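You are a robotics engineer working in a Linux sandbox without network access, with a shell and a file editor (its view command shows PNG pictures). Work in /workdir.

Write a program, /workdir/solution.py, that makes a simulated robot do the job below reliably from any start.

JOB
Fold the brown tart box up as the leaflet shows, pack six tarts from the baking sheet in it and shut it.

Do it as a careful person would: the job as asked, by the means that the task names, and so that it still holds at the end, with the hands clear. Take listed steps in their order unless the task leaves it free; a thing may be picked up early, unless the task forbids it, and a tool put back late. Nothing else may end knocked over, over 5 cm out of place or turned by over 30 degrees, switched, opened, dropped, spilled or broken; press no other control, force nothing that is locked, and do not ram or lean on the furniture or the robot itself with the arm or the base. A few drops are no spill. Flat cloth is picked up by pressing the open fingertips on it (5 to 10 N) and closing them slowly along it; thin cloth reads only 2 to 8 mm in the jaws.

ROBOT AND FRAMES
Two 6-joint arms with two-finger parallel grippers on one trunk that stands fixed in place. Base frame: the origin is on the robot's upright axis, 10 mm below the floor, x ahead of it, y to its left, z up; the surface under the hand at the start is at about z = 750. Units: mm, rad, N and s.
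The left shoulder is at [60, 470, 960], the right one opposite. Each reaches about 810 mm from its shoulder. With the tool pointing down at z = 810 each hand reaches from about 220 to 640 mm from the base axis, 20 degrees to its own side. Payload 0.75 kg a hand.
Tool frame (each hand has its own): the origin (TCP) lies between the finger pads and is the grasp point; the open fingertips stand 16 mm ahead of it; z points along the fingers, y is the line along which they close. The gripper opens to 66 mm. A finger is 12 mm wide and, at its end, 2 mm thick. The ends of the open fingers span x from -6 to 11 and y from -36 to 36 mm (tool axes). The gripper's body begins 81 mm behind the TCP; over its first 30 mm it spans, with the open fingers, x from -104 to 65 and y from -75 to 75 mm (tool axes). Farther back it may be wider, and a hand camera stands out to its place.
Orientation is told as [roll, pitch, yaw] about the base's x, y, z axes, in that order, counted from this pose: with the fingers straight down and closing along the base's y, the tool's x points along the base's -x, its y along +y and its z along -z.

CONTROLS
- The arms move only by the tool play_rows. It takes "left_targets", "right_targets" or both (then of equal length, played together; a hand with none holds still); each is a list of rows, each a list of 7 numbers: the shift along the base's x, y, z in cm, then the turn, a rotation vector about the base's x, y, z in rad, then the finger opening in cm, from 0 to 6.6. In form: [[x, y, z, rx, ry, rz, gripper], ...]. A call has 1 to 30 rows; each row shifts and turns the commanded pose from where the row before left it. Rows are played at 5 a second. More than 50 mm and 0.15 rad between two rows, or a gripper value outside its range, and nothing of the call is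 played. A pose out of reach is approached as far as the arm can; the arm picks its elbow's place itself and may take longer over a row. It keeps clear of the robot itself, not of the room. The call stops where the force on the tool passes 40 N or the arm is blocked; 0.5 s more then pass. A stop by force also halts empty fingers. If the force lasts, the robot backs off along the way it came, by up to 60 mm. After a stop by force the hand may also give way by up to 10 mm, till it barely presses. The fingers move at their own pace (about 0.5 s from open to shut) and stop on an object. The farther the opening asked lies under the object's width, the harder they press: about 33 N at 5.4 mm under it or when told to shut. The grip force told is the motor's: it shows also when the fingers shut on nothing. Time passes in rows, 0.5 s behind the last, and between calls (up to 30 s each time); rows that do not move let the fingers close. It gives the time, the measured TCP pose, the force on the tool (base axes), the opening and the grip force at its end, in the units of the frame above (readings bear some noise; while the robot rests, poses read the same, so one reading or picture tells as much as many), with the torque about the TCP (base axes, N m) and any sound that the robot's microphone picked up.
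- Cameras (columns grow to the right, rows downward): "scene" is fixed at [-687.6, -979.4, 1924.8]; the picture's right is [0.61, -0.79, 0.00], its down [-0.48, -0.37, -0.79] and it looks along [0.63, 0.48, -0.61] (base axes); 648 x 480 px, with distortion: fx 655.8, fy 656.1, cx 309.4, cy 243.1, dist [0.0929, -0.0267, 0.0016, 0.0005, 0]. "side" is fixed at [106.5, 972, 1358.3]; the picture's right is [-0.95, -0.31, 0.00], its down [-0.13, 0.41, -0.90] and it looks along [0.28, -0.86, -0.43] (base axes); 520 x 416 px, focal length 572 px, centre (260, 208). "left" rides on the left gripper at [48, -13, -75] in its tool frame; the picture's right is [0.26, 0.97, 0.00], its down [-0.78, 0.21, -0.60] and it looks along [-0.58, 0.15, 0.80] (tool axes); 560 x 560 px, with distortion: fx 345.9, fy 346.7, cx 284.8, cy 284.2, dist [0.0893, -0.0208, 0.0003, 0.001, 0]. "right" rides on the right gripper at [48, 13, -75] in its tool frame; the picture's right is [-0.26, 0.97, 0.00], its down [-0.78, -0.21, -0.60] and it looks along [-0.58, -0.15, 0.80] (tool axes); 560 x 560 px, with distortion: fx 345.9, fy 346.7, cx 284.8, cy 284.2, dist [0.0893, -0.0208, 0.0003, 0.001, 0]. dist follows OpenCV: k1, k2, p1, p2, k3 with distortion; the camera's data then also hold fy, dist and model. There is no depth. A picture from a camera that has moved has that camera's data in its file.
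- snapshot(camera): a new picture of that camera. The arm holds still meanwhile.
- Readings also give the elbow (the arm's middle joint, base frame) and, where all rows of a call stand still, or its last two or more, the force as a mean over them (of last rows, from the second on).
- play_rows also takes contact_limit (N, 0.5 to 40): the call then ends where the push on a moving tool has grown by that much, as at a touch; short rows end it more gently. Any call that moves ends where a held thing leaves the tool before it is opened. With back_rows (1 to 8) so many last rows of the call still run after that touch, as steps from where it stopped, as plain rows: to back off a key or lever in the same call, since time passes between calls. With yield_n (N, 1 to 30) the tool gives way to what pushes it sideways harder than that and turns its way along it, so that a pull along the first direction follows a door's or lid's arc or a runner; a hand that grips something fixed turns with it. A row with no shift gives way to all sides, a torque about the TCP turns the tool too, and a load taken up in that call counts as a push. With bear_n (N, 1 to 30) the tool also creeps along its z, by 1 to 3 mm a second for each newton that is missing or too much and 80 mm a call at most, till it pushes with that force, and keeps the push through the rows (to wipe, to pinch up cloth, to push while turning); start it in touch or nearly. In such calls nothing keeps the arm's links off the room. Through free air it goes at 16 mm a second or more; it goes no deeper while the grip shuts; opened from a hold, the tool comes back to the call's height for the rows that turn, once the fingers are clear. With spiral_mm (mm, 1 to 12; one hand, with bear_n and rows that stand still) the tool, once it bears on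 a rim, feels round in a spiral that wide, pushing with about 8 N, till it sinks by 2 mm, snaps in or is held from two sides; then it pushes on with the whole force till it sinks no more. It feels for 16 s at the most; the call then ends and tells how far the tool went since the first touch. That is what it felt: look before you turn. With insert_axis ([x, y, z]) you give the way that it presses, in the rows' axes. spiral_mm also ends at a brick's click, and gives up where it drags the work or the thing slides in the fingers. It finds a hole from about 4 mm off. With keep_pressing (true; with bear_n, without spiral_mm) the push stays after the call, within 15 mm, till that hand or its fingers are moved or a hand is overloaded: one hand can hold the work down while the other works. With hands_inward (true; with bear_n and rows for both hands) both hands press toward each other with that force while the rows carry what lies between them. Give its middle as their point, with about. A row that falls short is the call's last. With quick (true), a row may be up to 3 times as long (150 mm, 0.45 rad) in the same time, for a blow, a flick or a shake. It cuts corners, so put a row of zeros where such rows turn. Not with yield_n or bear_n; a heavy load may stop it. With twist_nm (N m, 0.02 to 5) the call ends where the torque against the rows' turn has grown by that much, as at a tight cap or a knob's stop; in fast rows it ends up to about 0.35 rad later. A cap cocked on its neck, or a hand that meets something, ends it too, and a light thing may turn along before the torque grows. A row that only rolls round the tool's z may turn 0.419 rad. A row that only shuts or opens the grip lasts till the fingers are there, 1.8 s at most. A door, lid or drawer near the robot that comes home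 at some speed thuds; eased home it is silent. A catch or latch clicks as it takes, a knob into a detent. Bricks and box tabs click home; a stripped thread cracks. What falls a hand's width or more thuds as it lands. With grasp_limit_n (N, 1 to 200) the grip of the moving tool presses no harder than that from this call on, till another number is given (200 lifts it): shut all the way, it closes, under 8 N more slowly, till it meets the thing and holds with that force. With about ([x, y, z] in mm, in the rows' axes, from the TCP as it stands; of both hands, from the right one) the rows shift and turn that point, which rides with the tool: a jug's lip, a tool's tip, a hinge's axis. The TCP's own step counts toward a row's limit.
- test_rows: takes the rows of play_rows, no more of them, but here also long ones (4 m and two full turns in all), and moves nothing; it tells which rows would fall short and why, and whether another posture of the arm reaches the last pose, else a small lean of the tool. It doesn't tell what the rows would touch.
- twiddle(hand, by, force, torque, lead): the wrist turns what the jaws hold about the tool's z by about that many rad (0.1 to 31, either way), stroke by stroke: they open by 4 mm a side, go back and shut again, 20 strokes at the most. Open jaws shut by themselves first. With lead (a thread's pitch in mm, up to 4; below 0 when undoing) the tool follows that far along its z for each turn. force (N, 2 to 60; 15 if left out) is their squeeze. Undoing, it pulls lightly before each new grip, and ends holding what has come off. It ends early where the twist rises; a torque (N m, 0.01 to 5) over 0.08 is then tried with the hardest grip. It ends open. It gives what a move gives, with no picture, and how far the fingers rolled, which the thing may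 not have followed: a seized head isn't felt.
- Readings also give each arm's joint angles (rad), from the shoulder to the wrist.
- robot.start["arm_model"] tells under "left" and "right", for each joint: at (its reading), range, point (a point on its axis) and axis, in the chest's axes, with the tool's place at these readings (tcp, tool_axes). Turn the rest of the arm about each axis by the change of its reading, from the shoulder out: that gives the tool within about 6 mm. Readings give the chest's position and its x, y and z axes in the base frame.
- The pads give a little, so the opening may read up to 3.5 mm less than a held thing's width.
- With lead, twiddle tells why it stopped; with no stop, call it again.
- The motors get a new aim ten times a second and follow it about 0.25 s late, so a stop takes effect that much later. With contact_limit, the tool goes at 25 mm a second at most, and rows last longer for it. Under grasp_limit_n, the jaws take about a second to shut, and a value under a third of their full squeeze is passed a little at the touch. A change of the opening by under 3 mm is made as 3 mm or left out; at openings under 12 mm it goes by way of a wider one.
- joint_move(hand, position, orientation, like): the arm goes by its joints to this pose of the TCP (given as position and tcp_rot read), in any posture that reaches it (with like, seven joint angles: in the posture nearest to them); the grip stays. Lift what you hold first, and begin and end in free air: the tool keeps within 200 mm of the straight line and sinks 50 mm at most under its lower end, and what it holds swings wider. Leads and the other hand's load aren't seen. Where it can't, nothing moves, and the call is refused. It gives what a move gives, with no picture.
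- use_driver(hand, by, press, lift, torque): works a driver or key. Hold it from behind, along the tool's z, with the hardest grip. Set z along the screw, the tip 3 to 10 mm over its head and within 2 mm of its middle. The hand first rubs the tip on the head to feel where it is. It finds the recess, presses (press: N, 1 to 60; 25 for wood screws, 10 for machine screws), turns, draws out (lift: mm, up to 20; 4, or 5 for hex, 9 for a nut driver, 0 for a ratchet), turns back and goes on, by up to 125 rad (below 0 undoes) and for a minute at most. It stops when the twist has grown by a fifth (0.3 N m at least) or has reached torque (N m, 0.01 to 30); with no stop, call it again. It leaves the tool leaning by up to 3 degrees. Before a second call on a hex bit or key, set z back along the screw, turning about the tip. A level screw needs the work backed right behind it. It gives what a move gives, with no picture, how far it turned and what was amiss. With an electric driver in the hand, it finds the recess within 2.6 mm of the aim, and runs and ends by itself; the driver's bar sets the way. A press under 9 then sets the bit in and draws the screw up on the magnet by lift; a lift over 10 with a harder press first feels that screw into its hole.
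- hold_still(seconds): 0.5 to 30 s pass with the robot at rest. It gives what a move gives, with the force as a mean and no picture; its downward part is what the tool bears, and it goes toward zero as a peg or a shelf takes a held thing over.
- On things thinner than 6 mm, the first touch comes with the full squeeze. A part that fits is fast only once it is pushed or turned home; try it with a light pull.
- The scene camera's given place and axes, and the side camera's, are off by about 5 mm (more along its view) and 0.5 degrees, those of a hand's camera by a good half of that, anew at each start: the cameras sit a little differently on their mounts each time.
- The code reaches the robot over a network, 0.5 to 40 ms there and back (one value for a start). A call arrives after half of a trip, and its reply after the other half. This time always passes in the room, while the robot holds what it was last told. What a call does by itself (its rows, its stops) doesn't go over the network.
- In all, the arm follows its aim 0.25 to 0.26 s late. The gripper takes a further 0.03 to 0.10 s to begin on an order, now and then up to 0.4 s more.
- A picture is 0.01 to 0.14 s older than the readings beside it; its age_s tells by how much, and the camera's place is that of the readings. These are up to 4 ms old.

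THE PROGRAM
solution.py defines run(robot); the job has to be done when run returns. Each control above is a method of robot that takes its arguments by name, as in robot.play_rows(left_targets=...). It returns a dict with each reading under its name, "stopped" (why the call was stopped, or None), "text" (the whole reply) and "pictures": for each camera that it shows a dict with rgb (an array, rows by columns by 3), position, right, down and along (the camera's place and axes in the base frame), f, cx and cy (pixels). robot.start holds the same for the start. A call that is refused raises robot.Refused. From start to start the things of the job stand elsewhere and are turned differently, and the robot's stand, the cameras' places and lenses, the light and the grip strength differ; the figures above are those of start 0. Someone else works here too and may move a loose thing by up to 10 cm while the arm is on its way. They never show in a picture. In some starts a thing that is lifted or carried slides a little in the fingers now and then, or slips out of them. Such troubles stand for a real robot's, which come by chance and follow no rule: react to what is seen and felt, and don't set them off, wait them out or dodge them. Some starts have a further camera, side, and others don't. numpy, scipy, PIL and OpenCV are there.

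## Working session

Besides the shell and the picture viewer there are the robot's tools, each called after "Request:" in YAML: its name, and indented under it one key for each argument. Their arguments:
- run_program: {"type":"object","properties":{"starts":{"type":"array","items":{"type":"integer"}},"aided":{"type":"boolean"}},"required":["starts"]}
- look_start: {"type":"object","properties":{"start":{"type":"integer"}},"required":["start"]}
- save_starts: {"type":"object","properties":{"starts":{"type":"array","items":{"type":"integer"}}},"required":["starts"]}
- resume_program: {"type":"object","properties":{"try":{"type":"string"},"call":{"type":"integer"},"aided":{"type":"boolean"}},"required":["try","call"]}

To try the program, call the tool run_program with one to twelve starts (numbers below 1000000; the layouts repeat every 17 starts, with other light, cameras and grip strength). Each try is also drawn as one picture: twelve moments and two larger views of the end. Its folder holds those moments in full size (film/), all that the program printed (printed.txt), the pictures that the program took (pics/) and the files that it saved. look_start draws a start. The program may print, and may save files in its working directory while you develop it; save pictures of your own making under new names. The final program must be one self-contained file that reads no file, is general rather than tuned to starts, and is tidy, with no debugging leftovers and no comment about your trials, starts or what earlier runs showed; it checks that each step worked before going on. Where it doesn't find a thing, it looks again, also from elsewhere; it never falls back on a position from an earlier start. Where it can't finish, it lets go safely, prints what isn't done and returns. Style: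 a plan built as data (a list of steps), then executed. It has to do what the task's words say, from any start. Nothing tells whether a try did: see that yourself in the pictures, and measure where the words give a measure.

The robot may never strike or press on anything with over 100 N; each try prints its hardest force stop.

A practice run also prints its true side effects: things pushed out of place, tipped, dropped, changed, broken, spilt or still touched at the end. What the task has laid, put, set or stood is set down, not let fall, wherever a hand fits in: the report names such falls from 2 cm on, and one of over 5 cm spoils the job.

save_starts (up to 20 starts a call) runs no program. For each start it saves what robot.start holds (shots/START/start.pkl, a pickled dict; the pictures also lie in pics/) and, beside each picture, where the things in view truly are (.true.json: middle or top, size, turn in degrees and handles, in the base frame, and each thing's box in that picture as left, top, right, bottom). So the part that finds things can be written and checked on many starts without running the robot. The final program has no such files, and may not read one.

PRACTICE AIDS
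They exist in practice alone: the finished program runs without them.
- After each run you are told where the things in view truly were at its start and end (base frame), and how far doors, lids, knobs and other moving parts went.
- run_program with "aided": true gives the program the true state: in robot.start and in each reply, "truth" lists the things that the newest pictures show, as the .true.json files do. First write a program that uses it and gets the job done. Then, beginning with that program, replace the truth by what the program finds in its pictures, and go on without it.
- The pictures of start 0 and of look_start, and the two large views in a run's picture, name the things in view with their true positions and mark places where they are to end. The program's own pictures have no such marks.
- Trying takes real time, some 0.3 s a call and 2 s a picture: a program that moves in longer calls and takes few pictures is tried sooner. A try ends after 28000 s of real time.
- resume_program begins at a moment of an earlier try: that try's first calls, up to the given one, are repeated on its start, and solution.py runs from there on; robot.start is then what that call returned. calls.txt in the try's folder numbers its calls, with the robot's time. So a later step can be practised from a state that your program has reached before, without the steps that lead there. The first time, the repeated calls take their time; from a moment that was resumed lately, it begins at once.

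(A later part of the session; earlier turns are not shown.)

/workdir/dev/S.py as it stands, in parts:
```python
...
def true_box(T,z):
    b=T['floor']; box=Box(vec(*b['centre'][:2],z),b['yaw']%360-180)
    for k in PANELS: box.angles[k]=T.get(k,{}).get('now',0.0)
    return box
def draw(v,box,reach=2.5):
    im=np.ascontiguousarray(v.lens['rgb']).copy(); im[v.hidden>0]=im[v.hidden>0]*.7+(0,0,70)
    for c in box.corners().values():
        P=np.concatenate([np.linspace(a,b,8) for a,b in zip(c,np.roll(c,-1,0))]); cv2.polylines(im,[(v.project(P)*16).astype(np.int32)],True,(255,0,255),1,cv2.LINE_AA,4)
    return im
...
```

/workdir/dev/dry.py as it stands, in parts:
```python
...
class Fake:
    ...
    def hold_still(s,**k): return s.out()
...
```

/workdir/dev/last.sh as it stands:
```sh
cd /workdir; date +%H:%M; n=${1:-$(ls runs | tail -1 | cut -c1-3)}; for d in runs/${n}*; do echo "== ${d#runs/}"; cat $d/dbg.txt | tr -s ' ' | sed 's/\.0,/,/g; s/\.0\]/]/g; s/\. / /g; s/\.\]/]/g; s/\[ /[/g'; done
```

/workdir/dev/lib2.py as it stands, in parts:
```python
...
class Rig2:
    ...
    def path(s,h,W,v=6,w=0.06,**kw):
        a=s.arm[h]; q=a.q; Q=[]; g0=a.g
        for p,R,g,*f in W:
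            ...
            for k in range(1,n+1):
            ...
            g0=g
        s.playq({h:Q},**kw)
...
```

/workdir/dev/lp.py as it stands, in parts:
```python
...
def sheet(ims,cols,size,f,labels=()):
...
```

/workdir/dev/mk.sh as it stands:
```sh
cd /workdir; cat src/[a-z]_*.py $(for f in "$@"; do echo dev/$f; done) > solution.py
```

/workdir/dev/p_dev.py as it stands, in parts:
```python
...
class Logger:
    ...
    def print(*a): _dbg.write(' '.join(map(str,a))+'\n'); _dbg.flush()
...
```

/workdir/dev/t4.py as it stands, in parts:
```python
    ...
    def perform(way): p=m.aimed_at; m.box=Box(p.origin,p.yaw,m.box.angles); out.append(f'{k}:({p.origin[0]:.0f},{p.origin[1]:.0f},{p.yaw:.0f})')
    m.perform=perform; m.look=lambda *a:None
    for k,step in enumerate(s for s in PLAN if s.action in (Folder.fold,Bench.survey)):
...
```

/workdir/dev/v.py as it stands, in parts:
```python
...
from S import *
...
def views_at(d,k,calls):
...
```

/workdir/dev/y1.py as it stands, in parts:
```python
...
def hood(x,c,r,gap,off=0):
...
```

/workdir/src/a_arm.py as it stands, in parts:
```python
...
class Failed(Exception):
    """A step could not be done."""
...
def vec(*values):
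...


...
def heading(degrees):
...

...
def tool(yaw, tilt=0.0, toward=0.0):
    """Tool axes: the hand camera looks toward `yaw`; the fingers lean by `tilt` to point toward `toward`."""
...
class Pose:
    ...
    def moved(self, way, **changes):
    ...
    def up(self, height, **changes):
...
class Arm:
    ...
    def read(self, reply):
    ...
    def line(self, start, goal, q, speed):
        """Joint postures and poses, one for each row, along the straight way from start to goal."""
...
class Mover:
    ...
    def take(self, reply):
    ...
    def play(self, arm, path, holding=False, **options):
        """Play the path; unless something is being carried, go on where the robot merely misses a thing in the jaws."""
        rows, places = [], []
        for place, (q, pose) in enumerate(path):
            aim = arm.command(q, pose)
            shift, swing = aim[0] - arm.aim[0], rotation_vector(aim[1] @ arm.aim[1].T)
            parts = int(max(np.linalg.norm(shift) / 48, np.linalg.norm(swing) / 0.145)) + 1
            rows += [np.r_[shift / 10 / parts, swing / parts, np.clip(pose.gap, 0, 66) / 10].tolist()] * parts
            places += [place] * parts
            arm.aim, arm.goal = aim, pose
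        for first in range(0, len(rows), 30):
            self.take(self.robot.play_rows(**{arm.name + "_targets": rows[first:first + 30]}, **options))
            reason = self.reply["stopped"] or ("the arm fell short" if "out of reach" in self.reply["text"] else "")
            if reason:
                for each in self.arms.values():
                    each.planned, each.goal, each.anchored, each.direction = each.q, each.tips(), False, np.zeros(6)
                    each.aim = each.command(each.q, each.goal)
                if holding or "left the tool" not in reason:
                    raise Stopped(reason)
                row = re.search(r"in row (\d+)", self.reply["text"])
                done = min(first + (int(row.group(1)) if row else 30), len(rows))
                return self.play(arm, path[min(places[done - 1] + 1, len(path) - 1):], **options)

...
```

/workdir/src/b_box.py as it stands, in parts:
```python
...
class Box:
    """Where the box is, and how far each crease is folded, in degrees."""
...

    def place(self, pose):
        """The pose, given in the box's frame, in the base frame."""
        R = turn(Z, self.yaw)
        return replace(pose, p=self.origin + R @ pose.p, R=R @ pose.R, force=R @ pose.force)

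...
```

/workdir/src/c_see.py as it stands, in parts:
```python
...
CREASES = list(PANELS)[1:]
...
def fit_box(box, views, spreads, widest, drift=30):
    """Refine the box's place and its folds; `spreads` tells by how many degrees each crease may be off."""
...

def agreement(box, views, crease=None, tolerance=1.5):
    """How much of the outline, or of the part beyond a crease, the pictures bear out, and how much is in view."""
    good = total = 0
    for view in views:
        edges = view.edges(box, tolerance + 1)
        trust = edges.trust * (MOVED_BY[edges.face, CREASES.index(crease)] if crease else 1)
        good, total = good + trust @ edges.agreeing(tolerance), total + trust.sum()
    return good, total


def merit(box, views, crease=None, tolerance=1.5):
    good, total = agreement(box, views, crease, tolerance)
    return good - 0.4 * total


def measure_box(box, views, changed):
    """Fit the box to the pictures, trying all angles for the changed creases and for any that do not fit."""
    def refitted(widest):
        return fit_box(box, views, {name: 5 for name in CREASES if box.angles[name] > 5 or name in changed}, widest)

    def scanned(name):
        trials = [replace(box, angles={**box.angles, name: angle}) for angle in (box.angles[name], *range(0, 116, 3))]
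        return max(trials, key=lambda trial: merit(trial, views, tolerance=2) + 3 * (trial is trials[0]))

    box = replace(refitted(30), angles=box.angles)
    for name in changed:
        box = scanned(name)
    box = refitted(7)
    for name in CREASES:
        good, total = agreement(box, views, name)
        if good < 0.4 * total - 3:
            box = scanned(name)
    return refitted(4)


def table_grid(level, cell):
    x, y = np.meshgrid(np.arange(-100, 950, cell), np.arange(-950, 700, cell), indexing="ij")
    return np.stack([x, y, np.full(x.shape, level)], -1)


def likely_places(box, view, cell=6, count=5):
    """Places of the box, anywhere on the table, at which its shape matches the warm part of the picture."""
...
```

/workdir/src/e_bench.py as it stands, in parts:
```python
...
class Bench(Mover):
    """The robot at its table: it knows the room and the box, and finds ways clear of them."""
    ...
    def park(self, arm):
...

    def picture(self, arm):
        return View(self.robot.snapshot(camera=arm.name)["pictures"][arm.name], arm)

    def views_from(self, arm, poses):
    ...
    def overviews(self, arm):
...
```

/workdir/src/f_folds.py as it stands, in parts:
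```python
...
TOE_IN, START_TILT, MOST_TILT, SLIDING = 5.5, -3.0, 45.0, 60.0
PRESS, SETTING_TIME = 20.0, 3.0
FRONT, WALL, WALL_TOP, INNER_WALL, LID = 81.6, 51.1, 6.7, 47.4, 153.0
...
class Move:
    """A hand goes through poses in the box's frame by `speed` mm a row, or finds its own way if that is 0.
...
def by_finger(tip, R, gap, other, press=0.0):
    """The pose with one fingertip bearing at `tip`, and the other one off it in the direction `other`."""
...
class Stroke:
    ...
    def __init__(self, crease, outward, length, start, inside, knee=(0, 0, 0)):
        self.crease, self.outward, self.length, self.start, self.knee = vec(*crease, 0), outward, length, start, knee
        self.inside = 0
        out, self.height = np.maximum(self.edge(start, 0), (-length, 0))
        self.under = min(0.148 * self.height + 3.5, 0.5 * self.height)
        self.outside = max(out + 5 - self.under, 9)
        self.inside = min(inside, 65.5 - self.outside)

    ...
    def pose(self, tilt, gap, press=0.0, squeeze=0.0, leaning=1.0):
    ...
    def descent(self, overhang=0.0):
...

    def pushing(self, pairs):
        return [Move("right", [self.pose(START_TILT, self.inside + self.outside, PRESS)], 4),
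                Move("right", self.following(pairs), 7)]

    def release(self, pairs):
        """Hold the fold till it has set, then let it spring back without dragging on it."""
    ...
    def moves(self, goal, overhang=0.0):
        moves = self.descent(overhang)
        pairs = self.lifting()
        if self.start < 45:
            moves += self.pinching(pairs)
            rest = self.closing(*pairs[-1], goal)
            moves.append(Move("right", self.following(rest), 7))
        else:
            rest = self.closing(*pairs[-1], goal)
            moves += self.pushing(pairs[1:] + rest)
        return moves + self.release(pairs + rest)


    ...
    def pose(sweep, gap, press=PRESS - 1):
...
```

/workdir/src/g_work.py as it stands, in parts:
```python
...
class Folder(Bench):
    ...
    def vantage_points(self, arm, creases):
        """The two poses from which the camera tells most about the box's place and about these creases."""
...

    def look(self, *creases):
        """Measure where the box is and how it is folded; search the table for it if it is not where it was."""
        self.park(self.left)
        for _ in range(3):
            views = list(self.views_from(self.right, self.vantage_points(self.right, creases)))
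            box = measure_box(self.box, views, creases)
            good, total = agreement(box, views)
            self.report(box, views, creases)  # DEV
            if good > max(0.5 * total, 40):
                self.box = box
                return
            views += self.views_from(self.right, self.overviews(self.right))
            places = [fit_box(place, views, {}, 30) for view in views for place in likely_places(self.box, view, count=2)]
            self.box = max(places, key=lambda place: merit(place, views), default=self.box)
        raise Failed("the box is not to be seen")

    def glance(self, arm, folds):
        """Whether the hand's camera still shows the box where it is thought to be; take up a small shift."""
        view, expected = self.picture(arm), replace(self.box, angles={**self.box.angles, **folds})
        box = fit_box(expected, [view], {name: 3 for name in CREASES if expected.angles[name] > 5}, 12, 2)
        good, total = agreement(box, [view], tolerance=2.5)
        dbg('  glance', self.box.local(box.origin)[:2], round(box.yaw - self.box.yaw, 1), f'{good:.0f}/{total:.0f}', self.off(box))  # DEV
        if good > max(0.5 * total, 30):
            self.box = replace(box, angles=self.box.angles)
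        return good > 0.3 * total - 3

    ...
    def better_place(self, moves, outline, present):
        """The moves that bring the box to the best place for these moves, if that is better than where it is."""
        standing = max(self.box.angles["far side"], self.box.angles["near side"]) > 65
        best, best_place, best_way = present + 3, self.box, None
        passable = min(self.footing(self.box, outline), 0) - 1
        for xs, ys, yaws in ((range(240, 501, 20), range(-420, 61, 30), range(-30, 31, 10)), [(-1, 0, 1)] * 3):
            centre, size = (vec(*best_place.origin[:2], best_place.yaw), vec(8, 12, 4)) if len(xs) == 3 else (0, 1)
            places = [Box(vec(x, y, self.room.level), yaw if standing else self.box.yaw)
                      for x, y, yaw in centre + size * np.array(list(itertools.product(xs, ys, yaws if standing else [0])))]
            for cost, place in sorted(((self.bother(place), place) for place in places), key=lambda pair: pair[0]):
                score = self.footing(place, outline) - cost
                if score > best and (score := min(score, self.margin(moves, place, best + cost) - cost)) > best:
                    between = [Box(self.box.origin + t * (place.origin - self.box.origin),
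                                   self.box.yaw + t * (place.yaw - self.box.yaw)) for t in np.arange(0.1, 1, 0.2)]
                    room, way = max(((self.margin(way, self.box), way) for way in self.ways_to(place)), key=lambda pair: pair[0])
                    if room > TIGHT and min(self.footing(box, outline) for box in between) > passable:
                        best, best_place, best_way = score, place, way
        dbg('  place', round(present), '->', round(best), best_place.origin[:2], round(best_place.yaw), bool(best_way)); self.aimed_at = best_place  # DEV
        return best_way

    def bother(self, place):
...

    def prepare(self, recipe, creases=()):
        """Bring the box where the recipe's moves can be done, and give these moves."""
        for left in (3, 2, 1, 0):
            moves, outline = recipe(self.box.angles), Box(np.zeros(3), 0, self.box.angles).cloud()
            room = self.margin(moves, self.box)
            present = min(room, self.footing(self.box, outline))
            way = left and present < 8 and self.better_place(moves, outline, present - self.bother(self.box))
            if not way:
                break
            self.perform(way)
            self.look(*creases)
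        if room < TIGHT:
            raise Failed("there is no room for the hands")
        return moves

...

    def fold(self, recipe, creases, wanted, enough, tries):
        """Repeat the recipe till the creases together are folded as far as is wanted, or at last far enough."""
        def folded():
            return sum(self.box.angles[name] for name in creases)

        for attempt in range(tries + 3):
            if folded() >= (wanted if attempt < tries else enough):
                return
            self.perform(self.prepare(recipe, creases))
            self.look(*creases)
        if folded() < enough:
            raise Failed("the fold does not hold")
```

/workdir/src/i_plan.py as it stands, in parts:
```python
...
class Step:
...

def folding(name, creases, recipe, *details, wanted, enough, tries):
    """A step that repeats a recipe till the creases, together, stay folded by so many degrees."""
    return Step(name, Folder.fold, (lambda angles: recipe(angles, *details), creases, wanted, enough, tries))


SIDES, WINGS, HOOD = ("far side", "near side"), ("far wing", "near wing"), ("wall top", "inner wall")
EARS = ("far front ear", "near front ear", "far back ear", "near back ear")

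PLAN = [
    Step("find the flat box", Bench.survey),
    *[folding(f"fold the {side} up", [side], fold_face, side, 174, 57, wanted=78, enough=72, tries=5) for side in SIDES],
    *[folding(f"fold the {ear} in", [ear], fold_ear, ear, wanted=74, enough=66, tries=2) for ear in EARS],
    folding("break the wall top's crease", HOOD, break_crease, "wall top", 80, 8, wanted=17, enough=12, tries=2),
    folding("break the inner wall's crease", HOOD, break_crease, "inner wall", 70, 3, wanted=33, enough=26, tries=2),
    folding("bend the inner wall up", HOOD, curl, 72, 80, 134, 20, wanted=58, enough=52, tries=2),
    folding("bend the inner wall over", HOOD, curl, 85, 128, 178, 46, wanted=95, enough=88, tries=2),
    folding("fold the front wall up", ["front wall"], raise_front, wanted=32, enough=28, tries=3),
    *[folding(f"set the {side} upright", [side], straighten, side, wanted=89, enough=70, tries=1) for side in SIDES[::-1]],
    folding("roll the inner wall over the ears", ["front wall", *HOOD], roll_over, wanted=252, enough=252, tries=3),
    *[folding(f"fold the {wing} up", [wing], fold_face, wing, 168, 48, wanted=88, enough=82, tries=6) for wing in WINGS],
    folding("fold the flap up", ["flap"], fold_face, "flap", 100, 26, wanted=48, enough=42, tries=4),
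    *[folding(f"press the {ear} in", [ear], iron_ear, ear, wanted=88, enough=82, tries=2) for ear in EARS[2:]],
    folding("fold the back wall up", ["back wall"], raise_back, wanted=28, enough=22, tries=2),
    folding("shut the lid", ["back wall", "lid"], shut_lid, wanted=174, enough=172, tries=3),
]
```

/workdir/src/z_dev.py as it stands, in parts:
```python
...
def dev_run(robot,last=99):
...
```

```bash
cd /workdir/dev; cat > /tmp/a.py <<'EOF'
import sys; sys.path.insert(0,'/workdir/dev')
from v import *
m,V=views_at('059_start0',1,range(107,128)); box=Box(vec(279,-230,m.room.level),-7); box.angles['far side']=53; views=list(V.values()); ims=[]
for i,v in V.items():
    for p in likely_places(box,v,count=2):
        f=fit_box(p,views,{},30); print(i,p.origin[:2],p.yaw,'->',f.origin[:2].round(),round(f.yaw),np.round(agreement(f,views)),round(merit(f,views)))
    ims.append(draw(v,true_box(v.T,m.room.level)))
sheet(ims[:4],4,380,'/tmp/m.jpg',list(V))
EOF
rm -f /tmp/m.jpg; python3 /tmp/a.py
```

```text
110 [ 200. -230.] -5 -> [ 209. -231.] -2 [ 178. 1232.] -315
110 [ 188. -200.] -95 -> [ 192. -195.] -97 [ 110. 1120.] -338
112 [ 206. -200.] -5 -> [ 208. -231.] -1 [ 193. 1231.] -299
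112 [ 170. -236.] 175 -> [ 174. -238.] 173 [  72. 1249.] -428
114 [ 332. -374.] -180 -> [ 319. -374.] -180 [ 165. 1956.] -617
114 [ 200. -230.] 0 -> [ 208. -230.] -2 [ 179. 1230.] -313
116 [ 194. -230.] 0 -> [ 208. -230.] -2 [ 191. 1230.] -301
116 [374. 484.] 165 -> [375. 486.] 165 [162. 756.] -141
118 [ 224. -230.] -5 -> [ 209. -231.] -2 [ 175. 1232.] -318
118 [  26. -392.] 85 -> [  23. -409.] 88 [160. 837.] -175
120 [ 194. -230.] 0 -> [ 208. -230.] -2 [ 191. 1230.] -301
120 [ 188. -374.] -180 -> [ 197. -370.] -183 [ 216. 1259.] -287
122 [ 200. -230.] -5 -> [ 209. -231.] -2 [ 178. 1232.] -315
122 [ 194. -362.] 170 -> [ 203. -368.] 174 [ 190. 1269.] -318
124 [ 326. -380.] -180 -> [ 319. -374.] -180 [ 160. 1957.] -623
124 [ 194. -236.] 0 -> [ 208. -231.] -1 [ 180. 1232.] -313
126 [ 194. -230.] 0 -> [ 208. -230.] -2 [ 191. 1230.] -301
126 [374. 484.] 165 -> [375. 486.] 165 [162. 756.] -141
```

View /tmp/m.jpg

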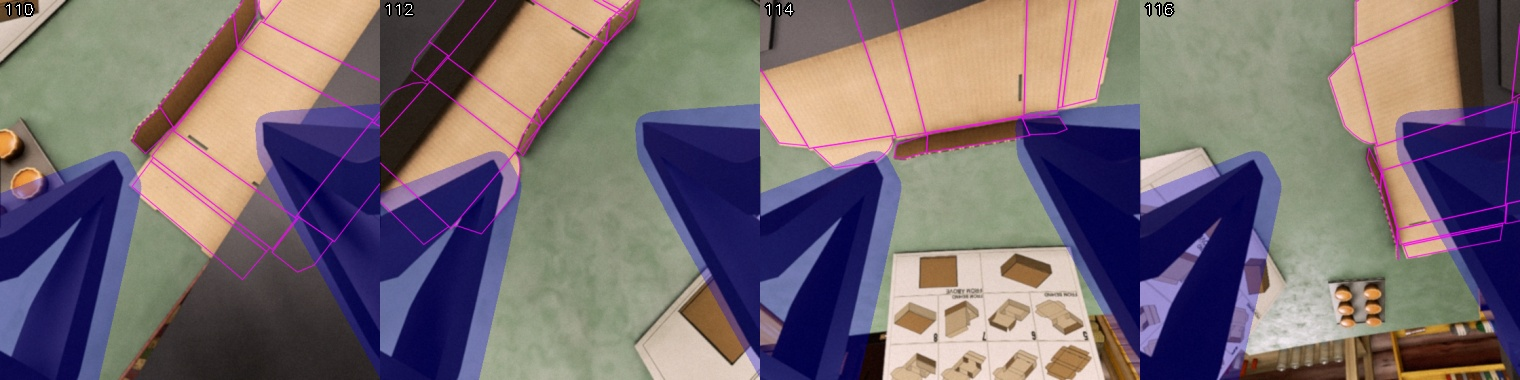

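```bash
cd /workdir; cat > dev/ed.py <<'EOF'
"""ed(file, old, new): exact replacement that must match once; cut(file, start, end, new)"""
import glob
def _p(f): return glob.glob(f'/workdir/src/{f}_*.py')[0] if len(f)==1 else '/workdir/'+f
def ed(f,old,new,n=1):
    s=open(_p(f)).read(); assert s.count(old)==n or (n==0 and old in s),(f,s.count(old),old[:70]); open(_p(f),'w').write(s.replace(old,new))
def cut(f,a,b,new):
    s=open(_p(f)).read(); assert s.count(a)==1,(f,s.count(a),a); i=s.index(a); j=s.index(b,i+len(a)) if b else len(s); open(_p(f),'w').write(s[:i]+new+s[j:])
EOF
cd dev; python3 - <<'EOF'
from ed import *
cut('c','def measure_box','def table_grid','''def measure_box(box, views, outcome):
    """Fit the box to the pictures; its folds may have got any part of the way to those of the outcome."""
    def refitted(trial, widest):
        return fit_box(trial, views, {name: 5 for name in CREASES if trial.angles[name] > 5 or name in outcome}, widest)

    def best(trials):
        return max(trials, key=lambda trial: merit(trial, views))

    start, end = [box.angles[name] for name in outcome], list(outcome.values())
    count = int(np.abs(np.subtract(end, start)).max(initial=0) / 15 + 1.5)
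    box = best(refitted(box.folded(dict(zip(outcome, angles))), 30) for angles in np.linspace(start, end, count))
    for name in CREASES:
        if merit(box, views, name) < -3:
            other = best(box.folded({name: angle}) for angle in range(0, 116, 3))
            box = refitted(other, 7) if merit(other, views, name) > 3 else box
    return refitted(box, 4)


''')
ed('c','def agreement(box, views, crease=None, tolerance=1.5):','def agreement(box, views, crease=None, tolerance=2.0):')
ed('c','''def merit(box, views, crease=None, tolerance=1.5):
    good, total = agreement(box, views, crease, tolerance)''','''def merit(box, views, crease=None):
    good, total = agreement(box, views, crease)''')
ed('b','''    def place(self, pose):''','''    def folded(self, folds):
        return replace(self, angles={**self.angles, **folds})

    def place(self, pose):''')
cut('g','    def look(self','    def glance','''    def look(self, outcome):
        """Measure where the box is and how it is folded; search the table for it if it is not where it was."""
        self.park(self.left)
        for _ in range(3):
            views = list(self.views_from(self.right, self.vantage_points(self.right, outcome)))
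            box = measure_box(self.box, views, outcome)
            good, total = agreement(box, views)
            self.report(box, views, outcome)  # DEV
            if good > max(0.5 * total, 40):
                self.box = box
                return
            views += self.views_from(self.right, self.overviews(self.right)[:3])
            places = [measure_box(place, views, outcome) for view in views for place in likely_places(self.box, view, count=2)
                      if np.linalg.norm(place.origin - self.box.origin) < 250 and abs(place.yaw - self.box.yaw) < 70]
            found = max(places, key=lambda place: merit(place, views), default=self.box)
            self.box = replace(found, angles=self.box.angles) if merit(found, views) > 0 else self.box
        raise Failed("the box is not to be seen")

''')
ed('g','replace(self.box, angles={**self.box.angles, **folds})','self.box.folded(folds)')
ed('g','def prepare(self, recipe, creases=()):','def prepare(self, recipe, creases=()):')
ed('g','''            self.perform(way)
            self.look(*creases)''','''            self.perform(way)
            self.box = replace(place, angles=self.box.angles)
            self.look({name: self.box.angles[name] for name in creases})''')
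ed('g','''            way = left and present < 8 and self.better_place(moves, outline, present - self.bother(self.box))
            if not way:
''','''            if present >= 8 or not left:
                break
            place, way = self.better_place(moves, outline, present - self.bother(self.box))
            if not way:
''')
ed('g','return best_way','return best_place, best_way')
cut('g','    def fold(self',None,'''    def fold(self, recipe, outcome, wanted, enough, tries):
        """Repeat the recipe till the outcome's creases together are folded as far as is wanted, or at last far enough."""
        def folded():
            return sum(self.box.angles[name] for name in outcome)

        for attempt in range(tries + 3):
            if folded() >= (wanted if attempt < tries else enough):
                return
            self.perform(self.prepare(recipe, outcome))
            self.look(outcome)
        if folded() < enough:
            raise Failed("the fold does not hold")
''')
ed('e','''    def picture(self, arm):
''','''    def picture(self, arm):
        self.take(self.robot.hold_still(seconds=0.5))
''')
ed('a','''                return self.play(arm, path[min(places[done - 1] + 1, len(path) - 1):], **options)''','''                rest = path[places[done - 1]:]
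                return self.play(arm, arm.line(arm.goal, rest[0][1], arm.q, 5) + rest[1:], **options)''')
cut('i','PLAN = [',None,'''PLAN = [
    Step("find the flat box", Bench.survey),
    *[folding(f"fold the {side} up", {side: 85}, fold_face, side, 174, 57, wanted=78, enough=72, tries=6) for side in SIDES],
    *[folding(f"fold the {ear} in", {ear: 85}, fold_ear, ear, wanted=74, enough=66, tries=2) for ear in EARS],
    folding("break the wall top's crease", hood(20, 0), break_crease, "wall top", 80, 8, wanted=17, enough=12, tries=2),
    folding("break the inner wall's crease", hood(16, 20), break_crease, "inner wall", 70, 3, wanted=33, enough=26, tries=2),
    folding("bend the inner wall up", hood(48, 22), curl, 72, 80, 134, 20, wanted=58, enough=52, tries=2),
    folding("bend the inner wall over", hood(83, 22), curl, 85, 128, 178, 46, wanted=95, enough=88, tries=2),
    folding("fold the front wall up", {"front wall": 45}, raise_front, wanted=32, enough=28, tries=3),
    *[folding(f"set the {side} upright", {side: 88}, straighten, side, wanted=89, enough=70, tries=1) for side in SIDES[::-1]],
    folding("roll the inner wall over the ears", {"front wall": 90, **hood(84, 96)}, roll_over, wanted=252, enough=252, tries=3),
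    *[folding(f"fold the {wing} up", {wing: 96}, fold_face, wing, 168, 48, wanted=88, enough=82, tries=6) for wing in WINGS],
    folding("fold the flap up", {"flap": 55}, fold_face, "flap", 100, 26, wanted=48, enough=42, tries=4),
    *[folding(f"press the {ear} in", {ear: 95}, iron_ear, ear, wanted=88, enough=82, tries=2) for ear in EARS[2:]],
    folding("fold the back wall up", {"back wall": 38}, raise_back, wanted=28, enough=22, tries=2),
    folding("shut the lid", {"back wall": 90, "lid": 90, "flap": 88}, shut_lid, wanted=250, enough=250, tries=3),
]
''')
ed('i','''SIDES, WINGS, HOOD = ("far side", "near side"), ("far wing", "near wing"), ("wall top", "inner wall")''','''def hood(top, inner):
    return {"wall top": top, "inner wall": inner}


SIDES, WINGS = ("far side", "near side"), ("far wing", "near wing")''')
ed('i','creases, recipe','outcome, recipe'); ed('i','creases, wanted','outcome, wanted')
# self-aligning first lift
ed('f','''    def pushing(self, pairs):''','''    def picking(self):
        """A flat face is first nudged along the table by the outer finger, which so comes to lie against its edge."""
        tilt, share, slack, squeeze, speed, press = VARIANT
        self.inside = min(self.most_inside, 65.5 - self.length)
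        gap, out = self.inside + self.length, heading(self.outward)
        edge = self.crease + self.length * out
        nudging = by_finger(edge, tool((self.outward + 90) % 180, -5, self.outward), gap, -out, 2)
        self.crease = self.crease - 4 * out
        pairs = self.lifting()
        leaning = [self.pose(tilt + t, gap, press, slack, min(1, share + s)) for t, s in ((0, 0), (0.2, 0.2), (0.5, 0.4), (1.3, 1), (2.8, 1))]
        lifting = [self.pose(tilt, self.gap(angle, tilt), press - tilt / 12, slack) for angle, tilt in pairs[1:]]
        return [Move("right", [nudging.moved(5 * out).up(75)], glance={}), Move("right", [nudging.moved(5 * out).up(6)], 10),
                Move("right", [nudging.moved(5 * out), nudging.moved(-6 * out)], 2),
                Move("right", [self.pose(tilt, gap, press, 0, share)], 4, squeeze),
                Move("right", leaning + lifting, speed, squeeze), *self.release(pairs)]

    def pushing(self, pairs):''')
ed('f','''        moves = self.descent(overhang)
''','''        if self.start < 7 and overhang < 2:
            return self.picking()
        moves = self.descent(overhang)
''')
ed('f','self.inside = 0\n','self.inside, self.most_inside = 0, inside\n')
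ed('f','PRESS, SETTING_TIME','VARIANT = (-2.8, 0.5, 9, 9, 15, 20)\nPRESS, SETTING_TIME')
EOF
cat > r3.py <<'EOF'
def run(robot):
    PLAN[3:]=[folding(n,{n:25},fold_face,n,100,48,wanted=10,enough=-9,tries=2) for n in ('far wing','near wing','flap')]+[folding('c2',hood(20,0),break_crease,'wall top',80,8,wanted=7,enough=-9,tries=2)]
    dev_run(robot)
EOF
sh mk.sh r3.py; sed -i 's/m.look=lambda \*a:None/m.look=lambda *a:None/' t4.py; python3 t4.py 059_start0
```

```text
start0 (297,-236,-4) 2:(420,-240,-6) 15:(420,-150,-20) 16:(492,-150,-6) 18:(340,-132,0) 5 s
```

Request:
run_program:
  starts: [1,3,5,7]
  aided: true

```text
start 1: the program ran to its end; ended at 744 s after 322 calls; force stops 3, the hardest at 49 N; side effects: none; picture: runs/060_start1/film.png
truly, at the start (base frame, mm): brown tart box middle [304.0, -207.0, 732.0], turned 179.0 degrees; tart middle [448.0, 218.0, 745.0], turned 49.0 degrees; brown tart box inside top [304.0, -208.0, 734.0], turned 179.0 degrees; tart middle [373.0, 202.0, 745.0], turned 123.0 degrees; tart middle [314.0, 110.0, 745.0], turned 160.0 degrees; tart middle [464.0, 141.0, 745.0], turned 12.0 degrees; tart middle [298.0, 186.0, 745.0], turned -163.0 degrees; tart middle [389.0, 126.0, 745.0], turned 86.0 degrees; brown tart box wall top middle [307.0, -70.0, 732.0], turned to -0.0 degrees (shut 90.0, open 0.0); brown tart box inner wall middle [308.0, -42.0, 732.0], turned to -0.0 degrees (shut 90.0, open 0.0); brown tart box front wall middle [306.0, -99.0, 732.0], turned to -0.0 degrees (shut 90.0, open 0.0); baking sheet middle [381.0, 164.0, 736.0], turned 102.0 degrees; brown tart box right front ear middle [174.0, -96.0, 732.0], turned to -0.0 degrees (shut 90.0, open 0.0); brown tart box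 left front ear middle [438.0, -102.0, 732.0], turned to -0.0 degrees (shut 90.0, open 0.0); brown tart box right side middle [172.0, -204.0, 732.0], turned to 0.0 degrees (shut 90.0, open 0.0); brown tart box left side middle [436.0, -209.0, 732.0], turned to 0.0 degrees (shut 90.0, open 0.0)
truly, at the end (base frame, mm): brown tart box middle [478.0, -255.0, 732.0], turned 180.0 degrees; tart middle [448.0, 218.0, 745.0], turned 49.0 degrees; brown tart box inside top [478.0, -257.0, 734.0], turned 180.0 degrees; tart middle [373.0, 202.0, 745.0], turned 123.0 degrees; tart middle [314.0, 110.0, 745.0], turned 160.0 degrees; tart middle [464.0, 141.0, 745.0], turned 12.0 degrees; tart middle [298.0, 186.0, 745.0], turned -163.0 degrees; tart middle [389.0, 126.0, 745.0], turned 86.0 degrees; brown tart box right lid wing middle [356.0, -467.0, 732.0], turned to 0.2 degrees (shut 90.0, open 0.0); brown tart box right back ear middle [363.0, -362.0, 756.0], turned to 0.3 degrees (shut 90.0, open 0.0); baking sheet middle [381.0, 164.0, 736.0], turned 102.0 degrees; brown tart box right side middle [363.0, -255.0, 756.0], turned to 69.5 degrees (shut 90.0, open 0.0); brown tart box lid middle [478.0, -464.0, 732.0], turned to 0.0 degrees (shut 90.0, open 0.0); brown tart box lid flap middle [478.0, -562.0, 732.0], turned to -0.1 degrees (shut 90.0, open 0.0); brown tart box back wall middle [478.0, -362.0, 732.0], turned to -0.0 degrees (shut 90.0, open 0.0)
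truly, parts that move: brown tart box wall top turns from 90 (shut) to 0 (open) degrees: -0 at the start, -0 to -0 on the way, 0 at the end; brown tart box inner wall turns from 90 (shut) to 0 (open) degrees: -0 at the start, -0 to -0 on the way, 0 at the end; brown tart box front wall turns from 90 (shut) to 0 (open) degrees: -0 at the start, -0 to 0.3 on the way, 0.1 at the end; brown tart box right front ear turns from 90 (shut) to 0 (open) degrees: -0 at the start, -0 to 0.3 on the way, 0.2 at the end; brown tart box left front ear turns from 90 (shut) to 0 (open) degrees: -0 at the start, -33.6 to 0.1 on the way, -3.2 at the end; brown tart box right side turns from 90 (shut) to 0 (open) degrees: 0 at the start, 0 to 125.7 on the way, 69.5 at the end; brown tart box left side turns from 90 (shut) to 0 (open) degrees: 0 at the start, 0 to 150 on the way, 84.1 at the end; brown tart box right back ear turns from 90 (shut) to 0 (open) degrees: 0 at the start, 0 to 0.4 on the way, 0.3 at the end

start 3: the program ran to its end; ended at 722 s after 323 calls; force stops 1, the hardest at 40 N; side effects: none; picture: runs/060_start3/film.png
truly, at the start (base frame, mm): brown tart box middle [368.0, -193.0, 733.0], turned 163.0 degrees; tart middle [423.0, 132.0, 746.0], turned -90.0 degrees; brown tart box inside top [367.0, -194.0, 734.0], turned 163.0 degrees; tart middle [500.0, 281.0, 746.0], turned 95.0 degrees; tart middle [424.0, 207.0, 746.0], turned -16.0 degrees; tart middle [500.0, 132.0, 746.0], turned -53.0 degrees; tart middle [500.0, 206.0, 746.0], turned 21.0 degrees; tart middle [424.0, 282.0, 746.0], turned 58.0 degrees; baking sheet middle [462.0, 207.0, 736.0], turned 0.0 degrees; brown tart box front wall middle [399.0, -90.0,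 733.0], turned to -0.0 degrees (shut 90.0, open 0.0); brown tart box wall top middle [407.0, -62.0, 733.0], turned to -0.0 degrees (shut 90.0, open 0.0); brown tart box right front ear middle [272.0, -52.0, 733.0], turned to -0.0 degrees (shut 90.0, open 0.0); brown tart box right side middle [241.0, -155.0, 733.0], turned to 0.0 degrees (shut 90.0, open 0.0); brown tart box inner wall middle [415.0, -35.0, 733.0], turned to -0.0 degrees (shut 90.0, open 0.0); brown tart box back wall middle [337.0, -296.0, 733.0], turned to -0.0 degrees (shut 90.0, open 0.0); brown tart box left front ear middle [525.0, -128.0, 733.0], turned to -0.0 degrees (shut 90.0, open 0.0)
truly, at the end (base frame, mm): brown tart box middle [394.0, -165.0, 733.0], turned 176.0 degrees; tart middle [423.0, 132.0, 746.0], turned -90.0 degrees; brown tart box inside top [393.0, -167.0, 734.0], turned 176.0 degrees; tart middle [500.0, 281.0, 746.0], turned 95.0 degrees; tart middle [424.0, 207.0, 746.0], turned -16.0 degrees; tart middle [500.0, 132.0, 746.0], turned -53.0 degrees; tart middle [500.0, 206.0, 746.0], turned 21.0 degrees; tart middle [424.0, 282.0, 746.0], turned 58.0 degrees; brown tart box right lid wing middle [257.0, -368.0, 733.0], turned to 0.0 degrees (shut 90.0, open 0.0); brown tart box lid flap middle [371.0, -471.0, 733.0], turned to -0.0 degrees (shut 90.0, open 0.0); brown tart box lid middle [378.0, -374.0, 733.0], turned to 0.0 degrees (shut 90.0, open 0.0); brown tart box right back ear middle [271.0, -263.0, 757.0], turned to -1.0 degrees (shut 90.0, open 0.0); baking sheet middle [462.0, 207.0, 736.0], turned 0.0 degrees; brown tart box back wall middle [386.0, -272.0, 733.0], turned to -0.0 degrees (shut 90.0, open 0.0); brown tart box left lid wing middle [499.0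, -386.0, 733.0], turned to 0.2 degrees (shut 90.0, open 0.0); brown tart box right side middle [280.0, -157.0, 757.0], turned to 72.5 degrees (shut 90.0, open 0.0)
truly, parts that move: brown tart box front wall turns from 90 (shut) to 0 (open) degrees: -0 at the start, -0 to 0.2 on the way, 0 at the end; brown tart box wall top turns from 90 (shut) to 0 (open) degrees: -0 at the start, -0 to -0 on the way, 0 at the end; brown tart box right front ear turns from 90 (shut) to 0 (open) degrees: -0 at the start, -16 to -0 on the way, -1 at the end; brown tart box right side turns from 90 (shut) to 0 (open) degrees: 0 at the start, 0 to 142.7 on the way, 72.5 at the end; brown tart box inner wall turns from 90 (shut) to 0 (open) degrees: -0 at the start, -0 to -0 on the way, 0 at the end; brown tart box back wall turns from 90 (shut) to 0 (open) degrees: -0 at the start, -0.2 to 0.3 on the way, -0 at the end; brown tart box left front ear turns from 90 (shut) to 0 (open) degrees: -0 at the start, -41.2 to -0 on the way, -3.5 at the end; brown tart box right back ear turns from 90 (shut) to 0 (open) degrees: 0 at the start, -16.1 to 0.6 on the way, -1 at the end

start 5: the program ran to its end; ended at 518 s after 218 calls; force stops 0; side effects: none; picture: runs/060_start5/film.png
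truly, at the start (base frame, mm): brown tart box middle [398.0, -130.0, 742.0], turned -178.0 degrees; tart middle [463.0, 313.0, 754.0], turned 78.0 degrees; brown tart box inside top [398.0, -132.0, 743.0], turned -178.0 degrees; tart middle [568.0, 272.0, 754.0], turned 41.0 degrees; tart middle [594.0, 202.0, 754.0], turned -33.0 degrees; tart middle [543.0, 341.0, 754.0], turned 115.0 degrees; tart middle [515.0, 173.0, 754.0], turned -70.0 degrees; tart middle [489.0, 243.0, 754.0], turned 4.0 degrees; brown tart box front wall middle [395.0, -23.0, 742.0], turned to -0.0 degrees (shut 90.0, open 0.0); brown tart box wall top middle [394.0, 6.0, 742.0], turned to -0.0 degrees (shut 90.0, open 0.0); brown tart box inner wall middle [393.0, 34.0, 742.0], turned to -0.0 degrees (shut 90.0, open 0.0); brown tart box right front ear middle [263.0, -27.0, 742.0], turned to -0.0 degrees (shut 90.0, open 0.0); brown tart box right side middle [266.0, -134.0, 742.0], turned to 0.0 degrees (shut 90.0, open 0.0); baking sheet middle [529.0, 257.0, 745.0], turned 20.0 degrees; brown tart box left front ear middle [527.0, -19.0, 742.0], turned to -0.0 degrees (shut 90.0, open 0.0); brown tart box left side middle [530.0, -126.0, 742.0], turned to 0.0 degrees (shut 90.0, open 0.0)
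truly, at the end (base frame, mm): brown tart box middle [347.0, -143.0, 742.0], turned 180.0 degrees; tart middle [463.0, 313.0, 754.0], turned 78.0 degrees; brown tart box inside top [347.0, -145.0, 743.0], turned 180.0 degrees; tart middle [568.0, 272.0, 754.0], turned 41.0 degrees; tart middle [594.0, 202.0, 754.0], turned -33.0 degrees; tart middle [543.0, 341.0, 754.0], turned 115.0 degrees; tart middle [515.0, 173.0, 754.0], turned -70.0 degrees; tart middle [489.0, 243.0, 754.0], turned 4.0 degrees; brown tart box lid flap middle [346.0, -450.0, 742.0], turned to 0.0 degrees (shut 90.0, open 0.0); brown tart box right lid wing middle [225.0, -355.0, 742.0], turned to 0.0 degrees (shut 90.0, open 0.0); brown tart box lid middle [347.0, -352.0, 742.0], turned to -0.0 degrees (shut 90.0, open 0.0); baking sheet middle [529.0, 257.0, 745.0], turned 20.0 degrees; brown tart box right back ear middle [215.0, -249.0, 742.0], turned to 0.0 degrees (shut 90.0, open 0.0); brown tart box back wall middle [347.0, -250.0, 742.0], turned to 0.0 degrees (shut 90.0, open 0.0); brown tart box left lid wing middle [468.0, -356.0, 742.0], turned to 0.1 degrees (shut 90.0, open 0.0); brown tart box left back ear middle [461.0, -249.0, 766.0], turned to -9.3 degrees (shut 90.0, open 0.0)
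truly, parts that move: brown tart box front wall turns from 90 (shut) to 0 (open) degrees: -0 at the start, -0 to 0.1 on the way, 0.1 at the end; brown tart box wall top turns from 90 (shut) to 0 (open) degrees: -0 at the start, -0 to -0 on the way, -0 at the end; brown tart box inner wall turns from 90 (shut) to 0 (open) degrees: -0 at the start, -0 to -0 on the way, -0 at the end; brown tart box right front ear turns from 90 (shut) to 0 (open) degrees: -0 at the start, -0 to -0 on the way, 0 at the end; brown tart box right side turns from 90 (shut) to 0 (open) degrees: 0 at the start, 0 to 0 on the way, 0 at the end; brown tart box left front ear turns from 90 (shut) to 0 (open) degrees: -0 at the start, -26.1 to -0 on the way, -9.3 at the end; brown tart box left side turns from 90 (shut) to 0 (open) degrees: 0 at the start, 0 to 147.3 on the way, 83 at the end; brown tart box back wall turns from 90 (shut) to 0 (open) degrees: -0 at the start, -0 to 0.1 on the way, 0 at the end

start 7: the program ran to its end; ended at 758 s after 314 calls; force stops 1, the hardest at 47 N; side effects: none; picture: runs/060_start7/film.png
truly, at the start (base frame, mm): brown tart box middle [359.0, -227.0, 742.0], turned -173.0 degrees; tart middle [471.0, 154.0, 755.0], turned -17.0 degrees; brown tart box inside top [359.0, -229.0, 743.0], turned -173.0 degrees; tart middle [420.0, 87.0, 755.0], turned -91.0 degrees; tart middle [453.0, 274.0, 755.0], turned 20.0 degrees; tart middle [401.0, 207.0, 755.0], turned -54.0 degrees; tart middle [350.0, 140.0, 755.0], turned -128.0 degrees; tart middle [523.0, 220.0, 755.0], turned 57.0 degrees; baking sheet middle [436.0, 180.0, 745.0], turned -38.0 degrees; brown tart box wall top middle [343.0, -92.0, 742.0], turned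 to -0.0 degrees (shut 90.0, open 0.0); brown tart box inner wall middle [340.0, -64.0, 742.0], turned to -0.0 degrees (shut 90.0, open 0.0); brown tart box front wall middle [347.0, -121.0, 742.0], turned to -0.0 degrees (shut 90.0, open 0.0); brown tart box left front ear middle [478.0, -105.0, 742.0], turned to -0.0 degrees (shut 90.0, open 0.0); brown tart box right front ear middle [216.0, -136.0, 742.0], turned to -0.0 degrees (shut 90.0, open 0.0); brown tart box left side middle [491.0, -212.0, 742.0], turned to 0.0 degrees (shut 90.0, open 0.0); brown tart box right side middle [228.0, -243.0, 742.0], turned to 0.0 degrees (shut 90.0, open 0.0)
truly, at the end (base frame, mm): brown tart box middle [400.0, -197.0, 742.0], turned -179.0 degrees; tart middle [471.0, 154.0, 755.0], turned -17.0 degrees; brown tart box inside top [400.0, -198.0, 743.0], turned -179.0 degrees; tart middle [420.0, 87.0, 755.0], turned -91.0 degrees; tart middle [453.0, 274.0, 755.0], turned 20.0 degrees; tart middle [401.0, 207.0, 755.0], turned -54.0 degrees; tart middle [350.0, 140.0, 755.0], turned -128.0 degrees; tart middle [523.0, 220.0, 755.0], turned 57.0 degrees; brown tart box right lid wing middle [281.0, -411.0, 742.0], turned to 0.2 degrees (shut 90.0, open 0.0); brown tart box right back ear middle [285.0, -305.0, 765.0], turned to -6.4 degrees (shut 90.0, open 0.0); brown tart box lid flap middle [404.0, -503.0, 742.0], turned to 0.0 degrees (shut 90.0, open 0.0); brown tart box lid middle [403.0, -406.0, 742.0], turned to -0.0 degrees (shut 90.0, open 0.0); baking sheet middle [436.0, 180.0, 745.0], turned -38.0 degrees; brown tart box back wall middle [401.0, -304.0, 742.0], turned to 0.0 degrees (shut 90.0, open 0.0); brown tart box right side middle [286.0, -198.0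, 766.0], turned to 74.2 degrees (shut 90.0, open 0.0); brown tart box left lid wing middle [525.0, -407.0, 742.0], turned to 0.2 degrees (shut 90.0, open 0.0)
truly, parts that move: brown tart box wall top turns from 90 (shut) to 0 (open) degrees: -0 at the start, -0 to -0 on the way, -0 at the end; brown tart box inner wall turns from 90 (shut) to 0 (open) degrees: -0 at the start, -0 to -0 on the way, -0 at the end; brown tart box front wall turns from 90 (shut) to 0 (open) degrees: -0 at the start, -0 to 0.2 on the way, 0 at the end; brown tart box left front ear turns from 90 (shut) to 0 (open) degrees: -0 at the start, -35.1 to -0 on the way, -9.5 at the end; brown tart box right front ear turns from 90 (shut) to 0 (open) degrees: -0 at the start, -21.9 to 0.1 on the way, -6.4 at the end; brown tart box left side turns from 90 (shut) to 0 (open) degrees: 0 at the start, 0 to 150.5 on the way, 85.9 at the end; brown tart box right side turns from 90 (shut) to 0 (open) degrees: 0 at the start, 0 to 145.7 on the way, 74.2 at the end; brown tart box back wall turns from 90 (shut) to 0 (open) degrees: -0 at the start, -0.2 to 0.3 on the way, 0 at the end
```

```bash
cd /workdir; sh dev/last.sh | grep -v glance | cut -c1-130
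```

```text
12:11
== 060_start1
-- 0 find the flat box #4 t=2
survey [305.7 -203.8 731.5] -0.9 [12, 10] [3.5 3.6 4.2 4.2]
-- 1 fold the far side up #91 t=154
#108 look [297 -204] -1 208/275 off [1 3] -0 FS=2(0)
#125 look [291 -204] -2 208/270 off [1 3] 0 FS=3(0)
#142 look [284 -203] -3 196/249 off [1 3] 0 FS=4(3)
#158 look [276 -201] -4 219/271 off [1 3] 0 FS=28(26)
#173 look [273 -199] -4 209/271 off [2 4] -0 FS=57(55)
 place 6 -> 24 [312 -198] -4 True
#187 look [315 -191] -5 204/303 off [1 4] -0 FS=56(54)
#204 look [307 -190] -5 189/367 off [1 4] -0 FS=84(84) FFE=0(-14) FBE=0(-15)
-- 2 fold the near side up #204 t=447
 place -53 -> 24 [428 -252] 0 True
#220 look [425 -250] -1 268/527 off [2 3] 0 FFE=0(-14) FBE=0(-15) NS=2(0)
#226 TEXT stopped in row 4 (right hand): the force on the tool passed its limit at 40 N (the readings are from after the stop); th
 !! back off: Stopped('stopped in row 4 (right hand): the force on the tool passed its limit at 40 N (the readings are from after 
#234 look [428 -250] -1 309/529 off [2 3] -0 FFE=0(-14) FBE=0(-15) NS=2(0)
#241 TEXT stopped in row 15 (right hand): the held thing left the tool; the commanded pose is now the measured one
#251 look [434 -250] -1 272/507 off [1 4] 1 FFE=0(-14) FBE=0(-15) NS=23(22)
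#260 TEXT stopped in row 2 (right hand): the force on the tool passed its limit at 49 N (the readings are from after the stop); th
 !! back off: Stopped('stopped in row 2 (right hand): the force on the tool passed its limit at 49 N (the readings are from after 
#268 look [451 -248] 0 265/504 off [1 3] 0 FFE=0(-10) FBE=0(-14) NS=49(48)
 place 5 -> 8 [451.3 -247.9] 0 False
#275 TEXT stopped in row 22 (right hand): the force on the tool passed its limit at 40 N (the readings are from after the stop); t
 !! back off: Stopped('stopped in row 22 (right hand): the force on the tool passed its limit at 40 N (the readings are from after
#283 look [480 -253] 0 249/620 off [2 2] 0 FBE=0(-14) NS=70(70)
#298 look [488 -256] -1 238/621 off [10 -1] -1 FS=95(84) FBE=0(-14) NS=60(70)
#313 look [480 -254] 0 246/612 off [2 1] 0 FBE=0(-14) NS=69(70)
FAILED the box is not to be seen
end #322 t=744 real 809 cpu 143
== 060_start3
-- 0 find the flat box #4 t=2
survey [365.3 -194.8 730.6] -17.4 [14, 10] [4.7 6.1 6.9 7.1]
-- 1 fold the far side up #89 t=154
 place -4 -> 23 [340 -192] -17 True
#103 look [338 -193] -17 254/326 off [-2 -1] -1 FS=-0(0)
#118 look [332 -191] -17 257/322 off [-2 -0] -1 FS=3(4)
#133 look [315 -187] -18 248/316 off [-3 -1] -1 FS=26(26)
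#148 look [313 -186] -19 246/313 off [-2 -1] -1 FS=55(54)
#163 look [307 -185] -19 181/322 off [-2 -1] -1 FS=86(86) FFE=0(-16) FBE=0(-17)
-- 2 fold the near side up #163 t=330
 place -51 -> 17 [408 -168] -16 True
#178 look [408 -164] -16 312/513 off [-1 -2] -0 FFE=0(-16) FBE=0(-17) NS=1(0)
#193 look [414 -167] -16 280/450 off [-1 -2] -1 FFE=0(-16) FBE=0(-17) NS=4(0)
#208 look [417 -168] -16 269/456 off [-1 -2] -1 FFE=0(-16) FBE=0(-17) NS=6(3)
#223 look [422 -168] -15 257/434 off [-2 -2] -1 FFE=0(-16) FBE=0(-17) NS=29(25)
#238 look [425 -168] -14 251/442 off [-1 -2] -0 FFE=0(-16) FBE=0(-17) NS=55(55)
#245 TEXT stopped in row 23 (right hand): the force on the tool passed its limit at 40 N (the readings are from after the stop); t
 !! back off: Stopped('stopped in row 23 (right hand): the force on the tool passed its limit at 40 N (the readings are from after
#254 look [444 -171] -13 217/556 off [-22 -2] -0 FS=100(85) FFE=0(-16) FBE=0(-17) NS=98(72)
#269 look [464 -177] -14 256/422 off [-1 -3] -1 FBE=0(-17) NS=74(72)
 place -31 -> 24 [392 -168] -6 True
#284 look [392 -166] -5 209/542 off [-1 -1] -1 FBE=0(-17) NS=71(72)
#299 look [397 -167] -5 186/548 off [3 -2] -1 FS=93(85) FBE=0(-17) NS=66(72)
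#314 look [393 -166] -5 217/540 off [-1 -2] -1 FBE=0(-17) NS=71(72)
FAILED the box is not to be seen
end #323 t=722 real 788 cpu 136
== 060_start5
-- 0 find the flat box #4 t=2
survey [396.5 -128.7 739.9] 1.8 [14, 11] [4.6 5 5.1 6.5]
-- 1 fold the far side up #89 t=168
 place -3 -> 25 [372 -138] 2 True
#103 look [373 -140] 2 261/385 off [-1 2] 0 FS=-1(0)
#118 look [369 -141] 2 261/365 off [-1 1] -0 FS=-1(0)
#133 look [364 -141] 2 254/361 off [-1 1] -0 FS=0(2)
#148 look [354 -140] 1 234/323 off [-2 2] -0 FS=26(28)
#163 look [351 -140] 0 256/338 off [-2 2] 0 FS=44(43)
#179 look [346 -141] 0 173/361 off [-1 2] -0 FS=84(83) FFE=0(-9) FBE=0(-9)
#194 look [346 -138] 0 189/480 off [-1 5] -0 FS=84(83) FFE=0(-9) FBE=0(-9)
#209 look [345 -141] 0 162/380 off [-2 2] -0 FS=84(83) FFE=0(-9) FBE=0(-9)
FAILED the box is not to be seen
end #218 t=518 real 611 cpu 148
== 060_start7
-- 0 find the flat box #4 t=2
survey [361.8 -226.1 740.1] 6.4 [14, 10] [4.2 4.3 4.5 7.1]
-- 1 fold the far side up #89 t=154
#105 look [356 -226] 6 262/337 off [3 1] -1 FS=1(0)
#120 look [351 -227] 7 249/338 off [3 1] -0 FS=4(2)
#135 look [336 -229] 6 249/310 off [3 1] -1 FS=27(24)
#142 TEXT stopped in row 27 (right hand): the held thing left the tool; the commanded pose is now the measured one
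#143 TEXT stopped in row 1 (right hand): the held thing left the tool; the commanded pose is now the measured one
#153 look [331 -231] 6 315/417 off [4 1] -0 FS=59(56)
#169 look [327 -232] 6 287/420 off [4 1] -0 FS=88(86) FFE=0(-14) FBE=0(-14)
-- 2 fold the near side up #169 t=374
 place -42 -> 12 [408 -180] -16 True
#184 look [406 -184] -15 316/514 off [3 1] -1 FFE=0(-13) FBE=0(-14) NS=2(0)
#199 look [411 -187] -14 300/504 off [3 1] -0 FFE=0(-13) FBE=0(-14) NS=5(4)
#214 look [417 -187] -13 279/438 off [3 3] -0 FFE=0(-13) FBE=0(-14) NS=28(26)
#229 look [417 -187] -13 344/525 off [3 3] -1 FFE=0(-13) FBE=0(-14) NS=56(56)
#236 TEXT stopped in row 24 (right hand): the force on the tool passed its limit at 47 N (the readings are from after the stop); t
 !! back off: Stopped('stopped in row 24 (right hand): the force on the tool passed its limit at 47 N (the readings are from after
#245 look [450 -185] -5 229/565 off [4 1] -1 FFE=0(-10) FBE=0(-14) NS=70(74) NFE=0(-6) NBE=0(-6)
#260 look [448 -186] -5 221/411 off [2 0] -1 FFE=0(-10) FBE=0(-14) NS=74(74) NFE=0(-6) NBE=0(-6)
 place -10 -> 25 [400 -198] 0 True
#275 look [403 -196] 0 239/563 off [3 1] -1 FFE=0(-10) FBE=0(-14) NS=74(74) NFE=0(-6) NBE=0(-6)
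#290 look [402 -196] 0 242/558 off [3 1] -1 FFE=0(-10) FBE=0(-14) NS=74(74) NFE=0(-6) NBE=0(-6)
#305 look [403 -196] 0 223/558 off [3 1] -1 FFE=0(-10) FBE=0(-14) NS=73(74) NFE=0(-6) NBE=0(-6)
FAILED the box is not to be seen
end #314 t=758 real 863 cpu 178
```

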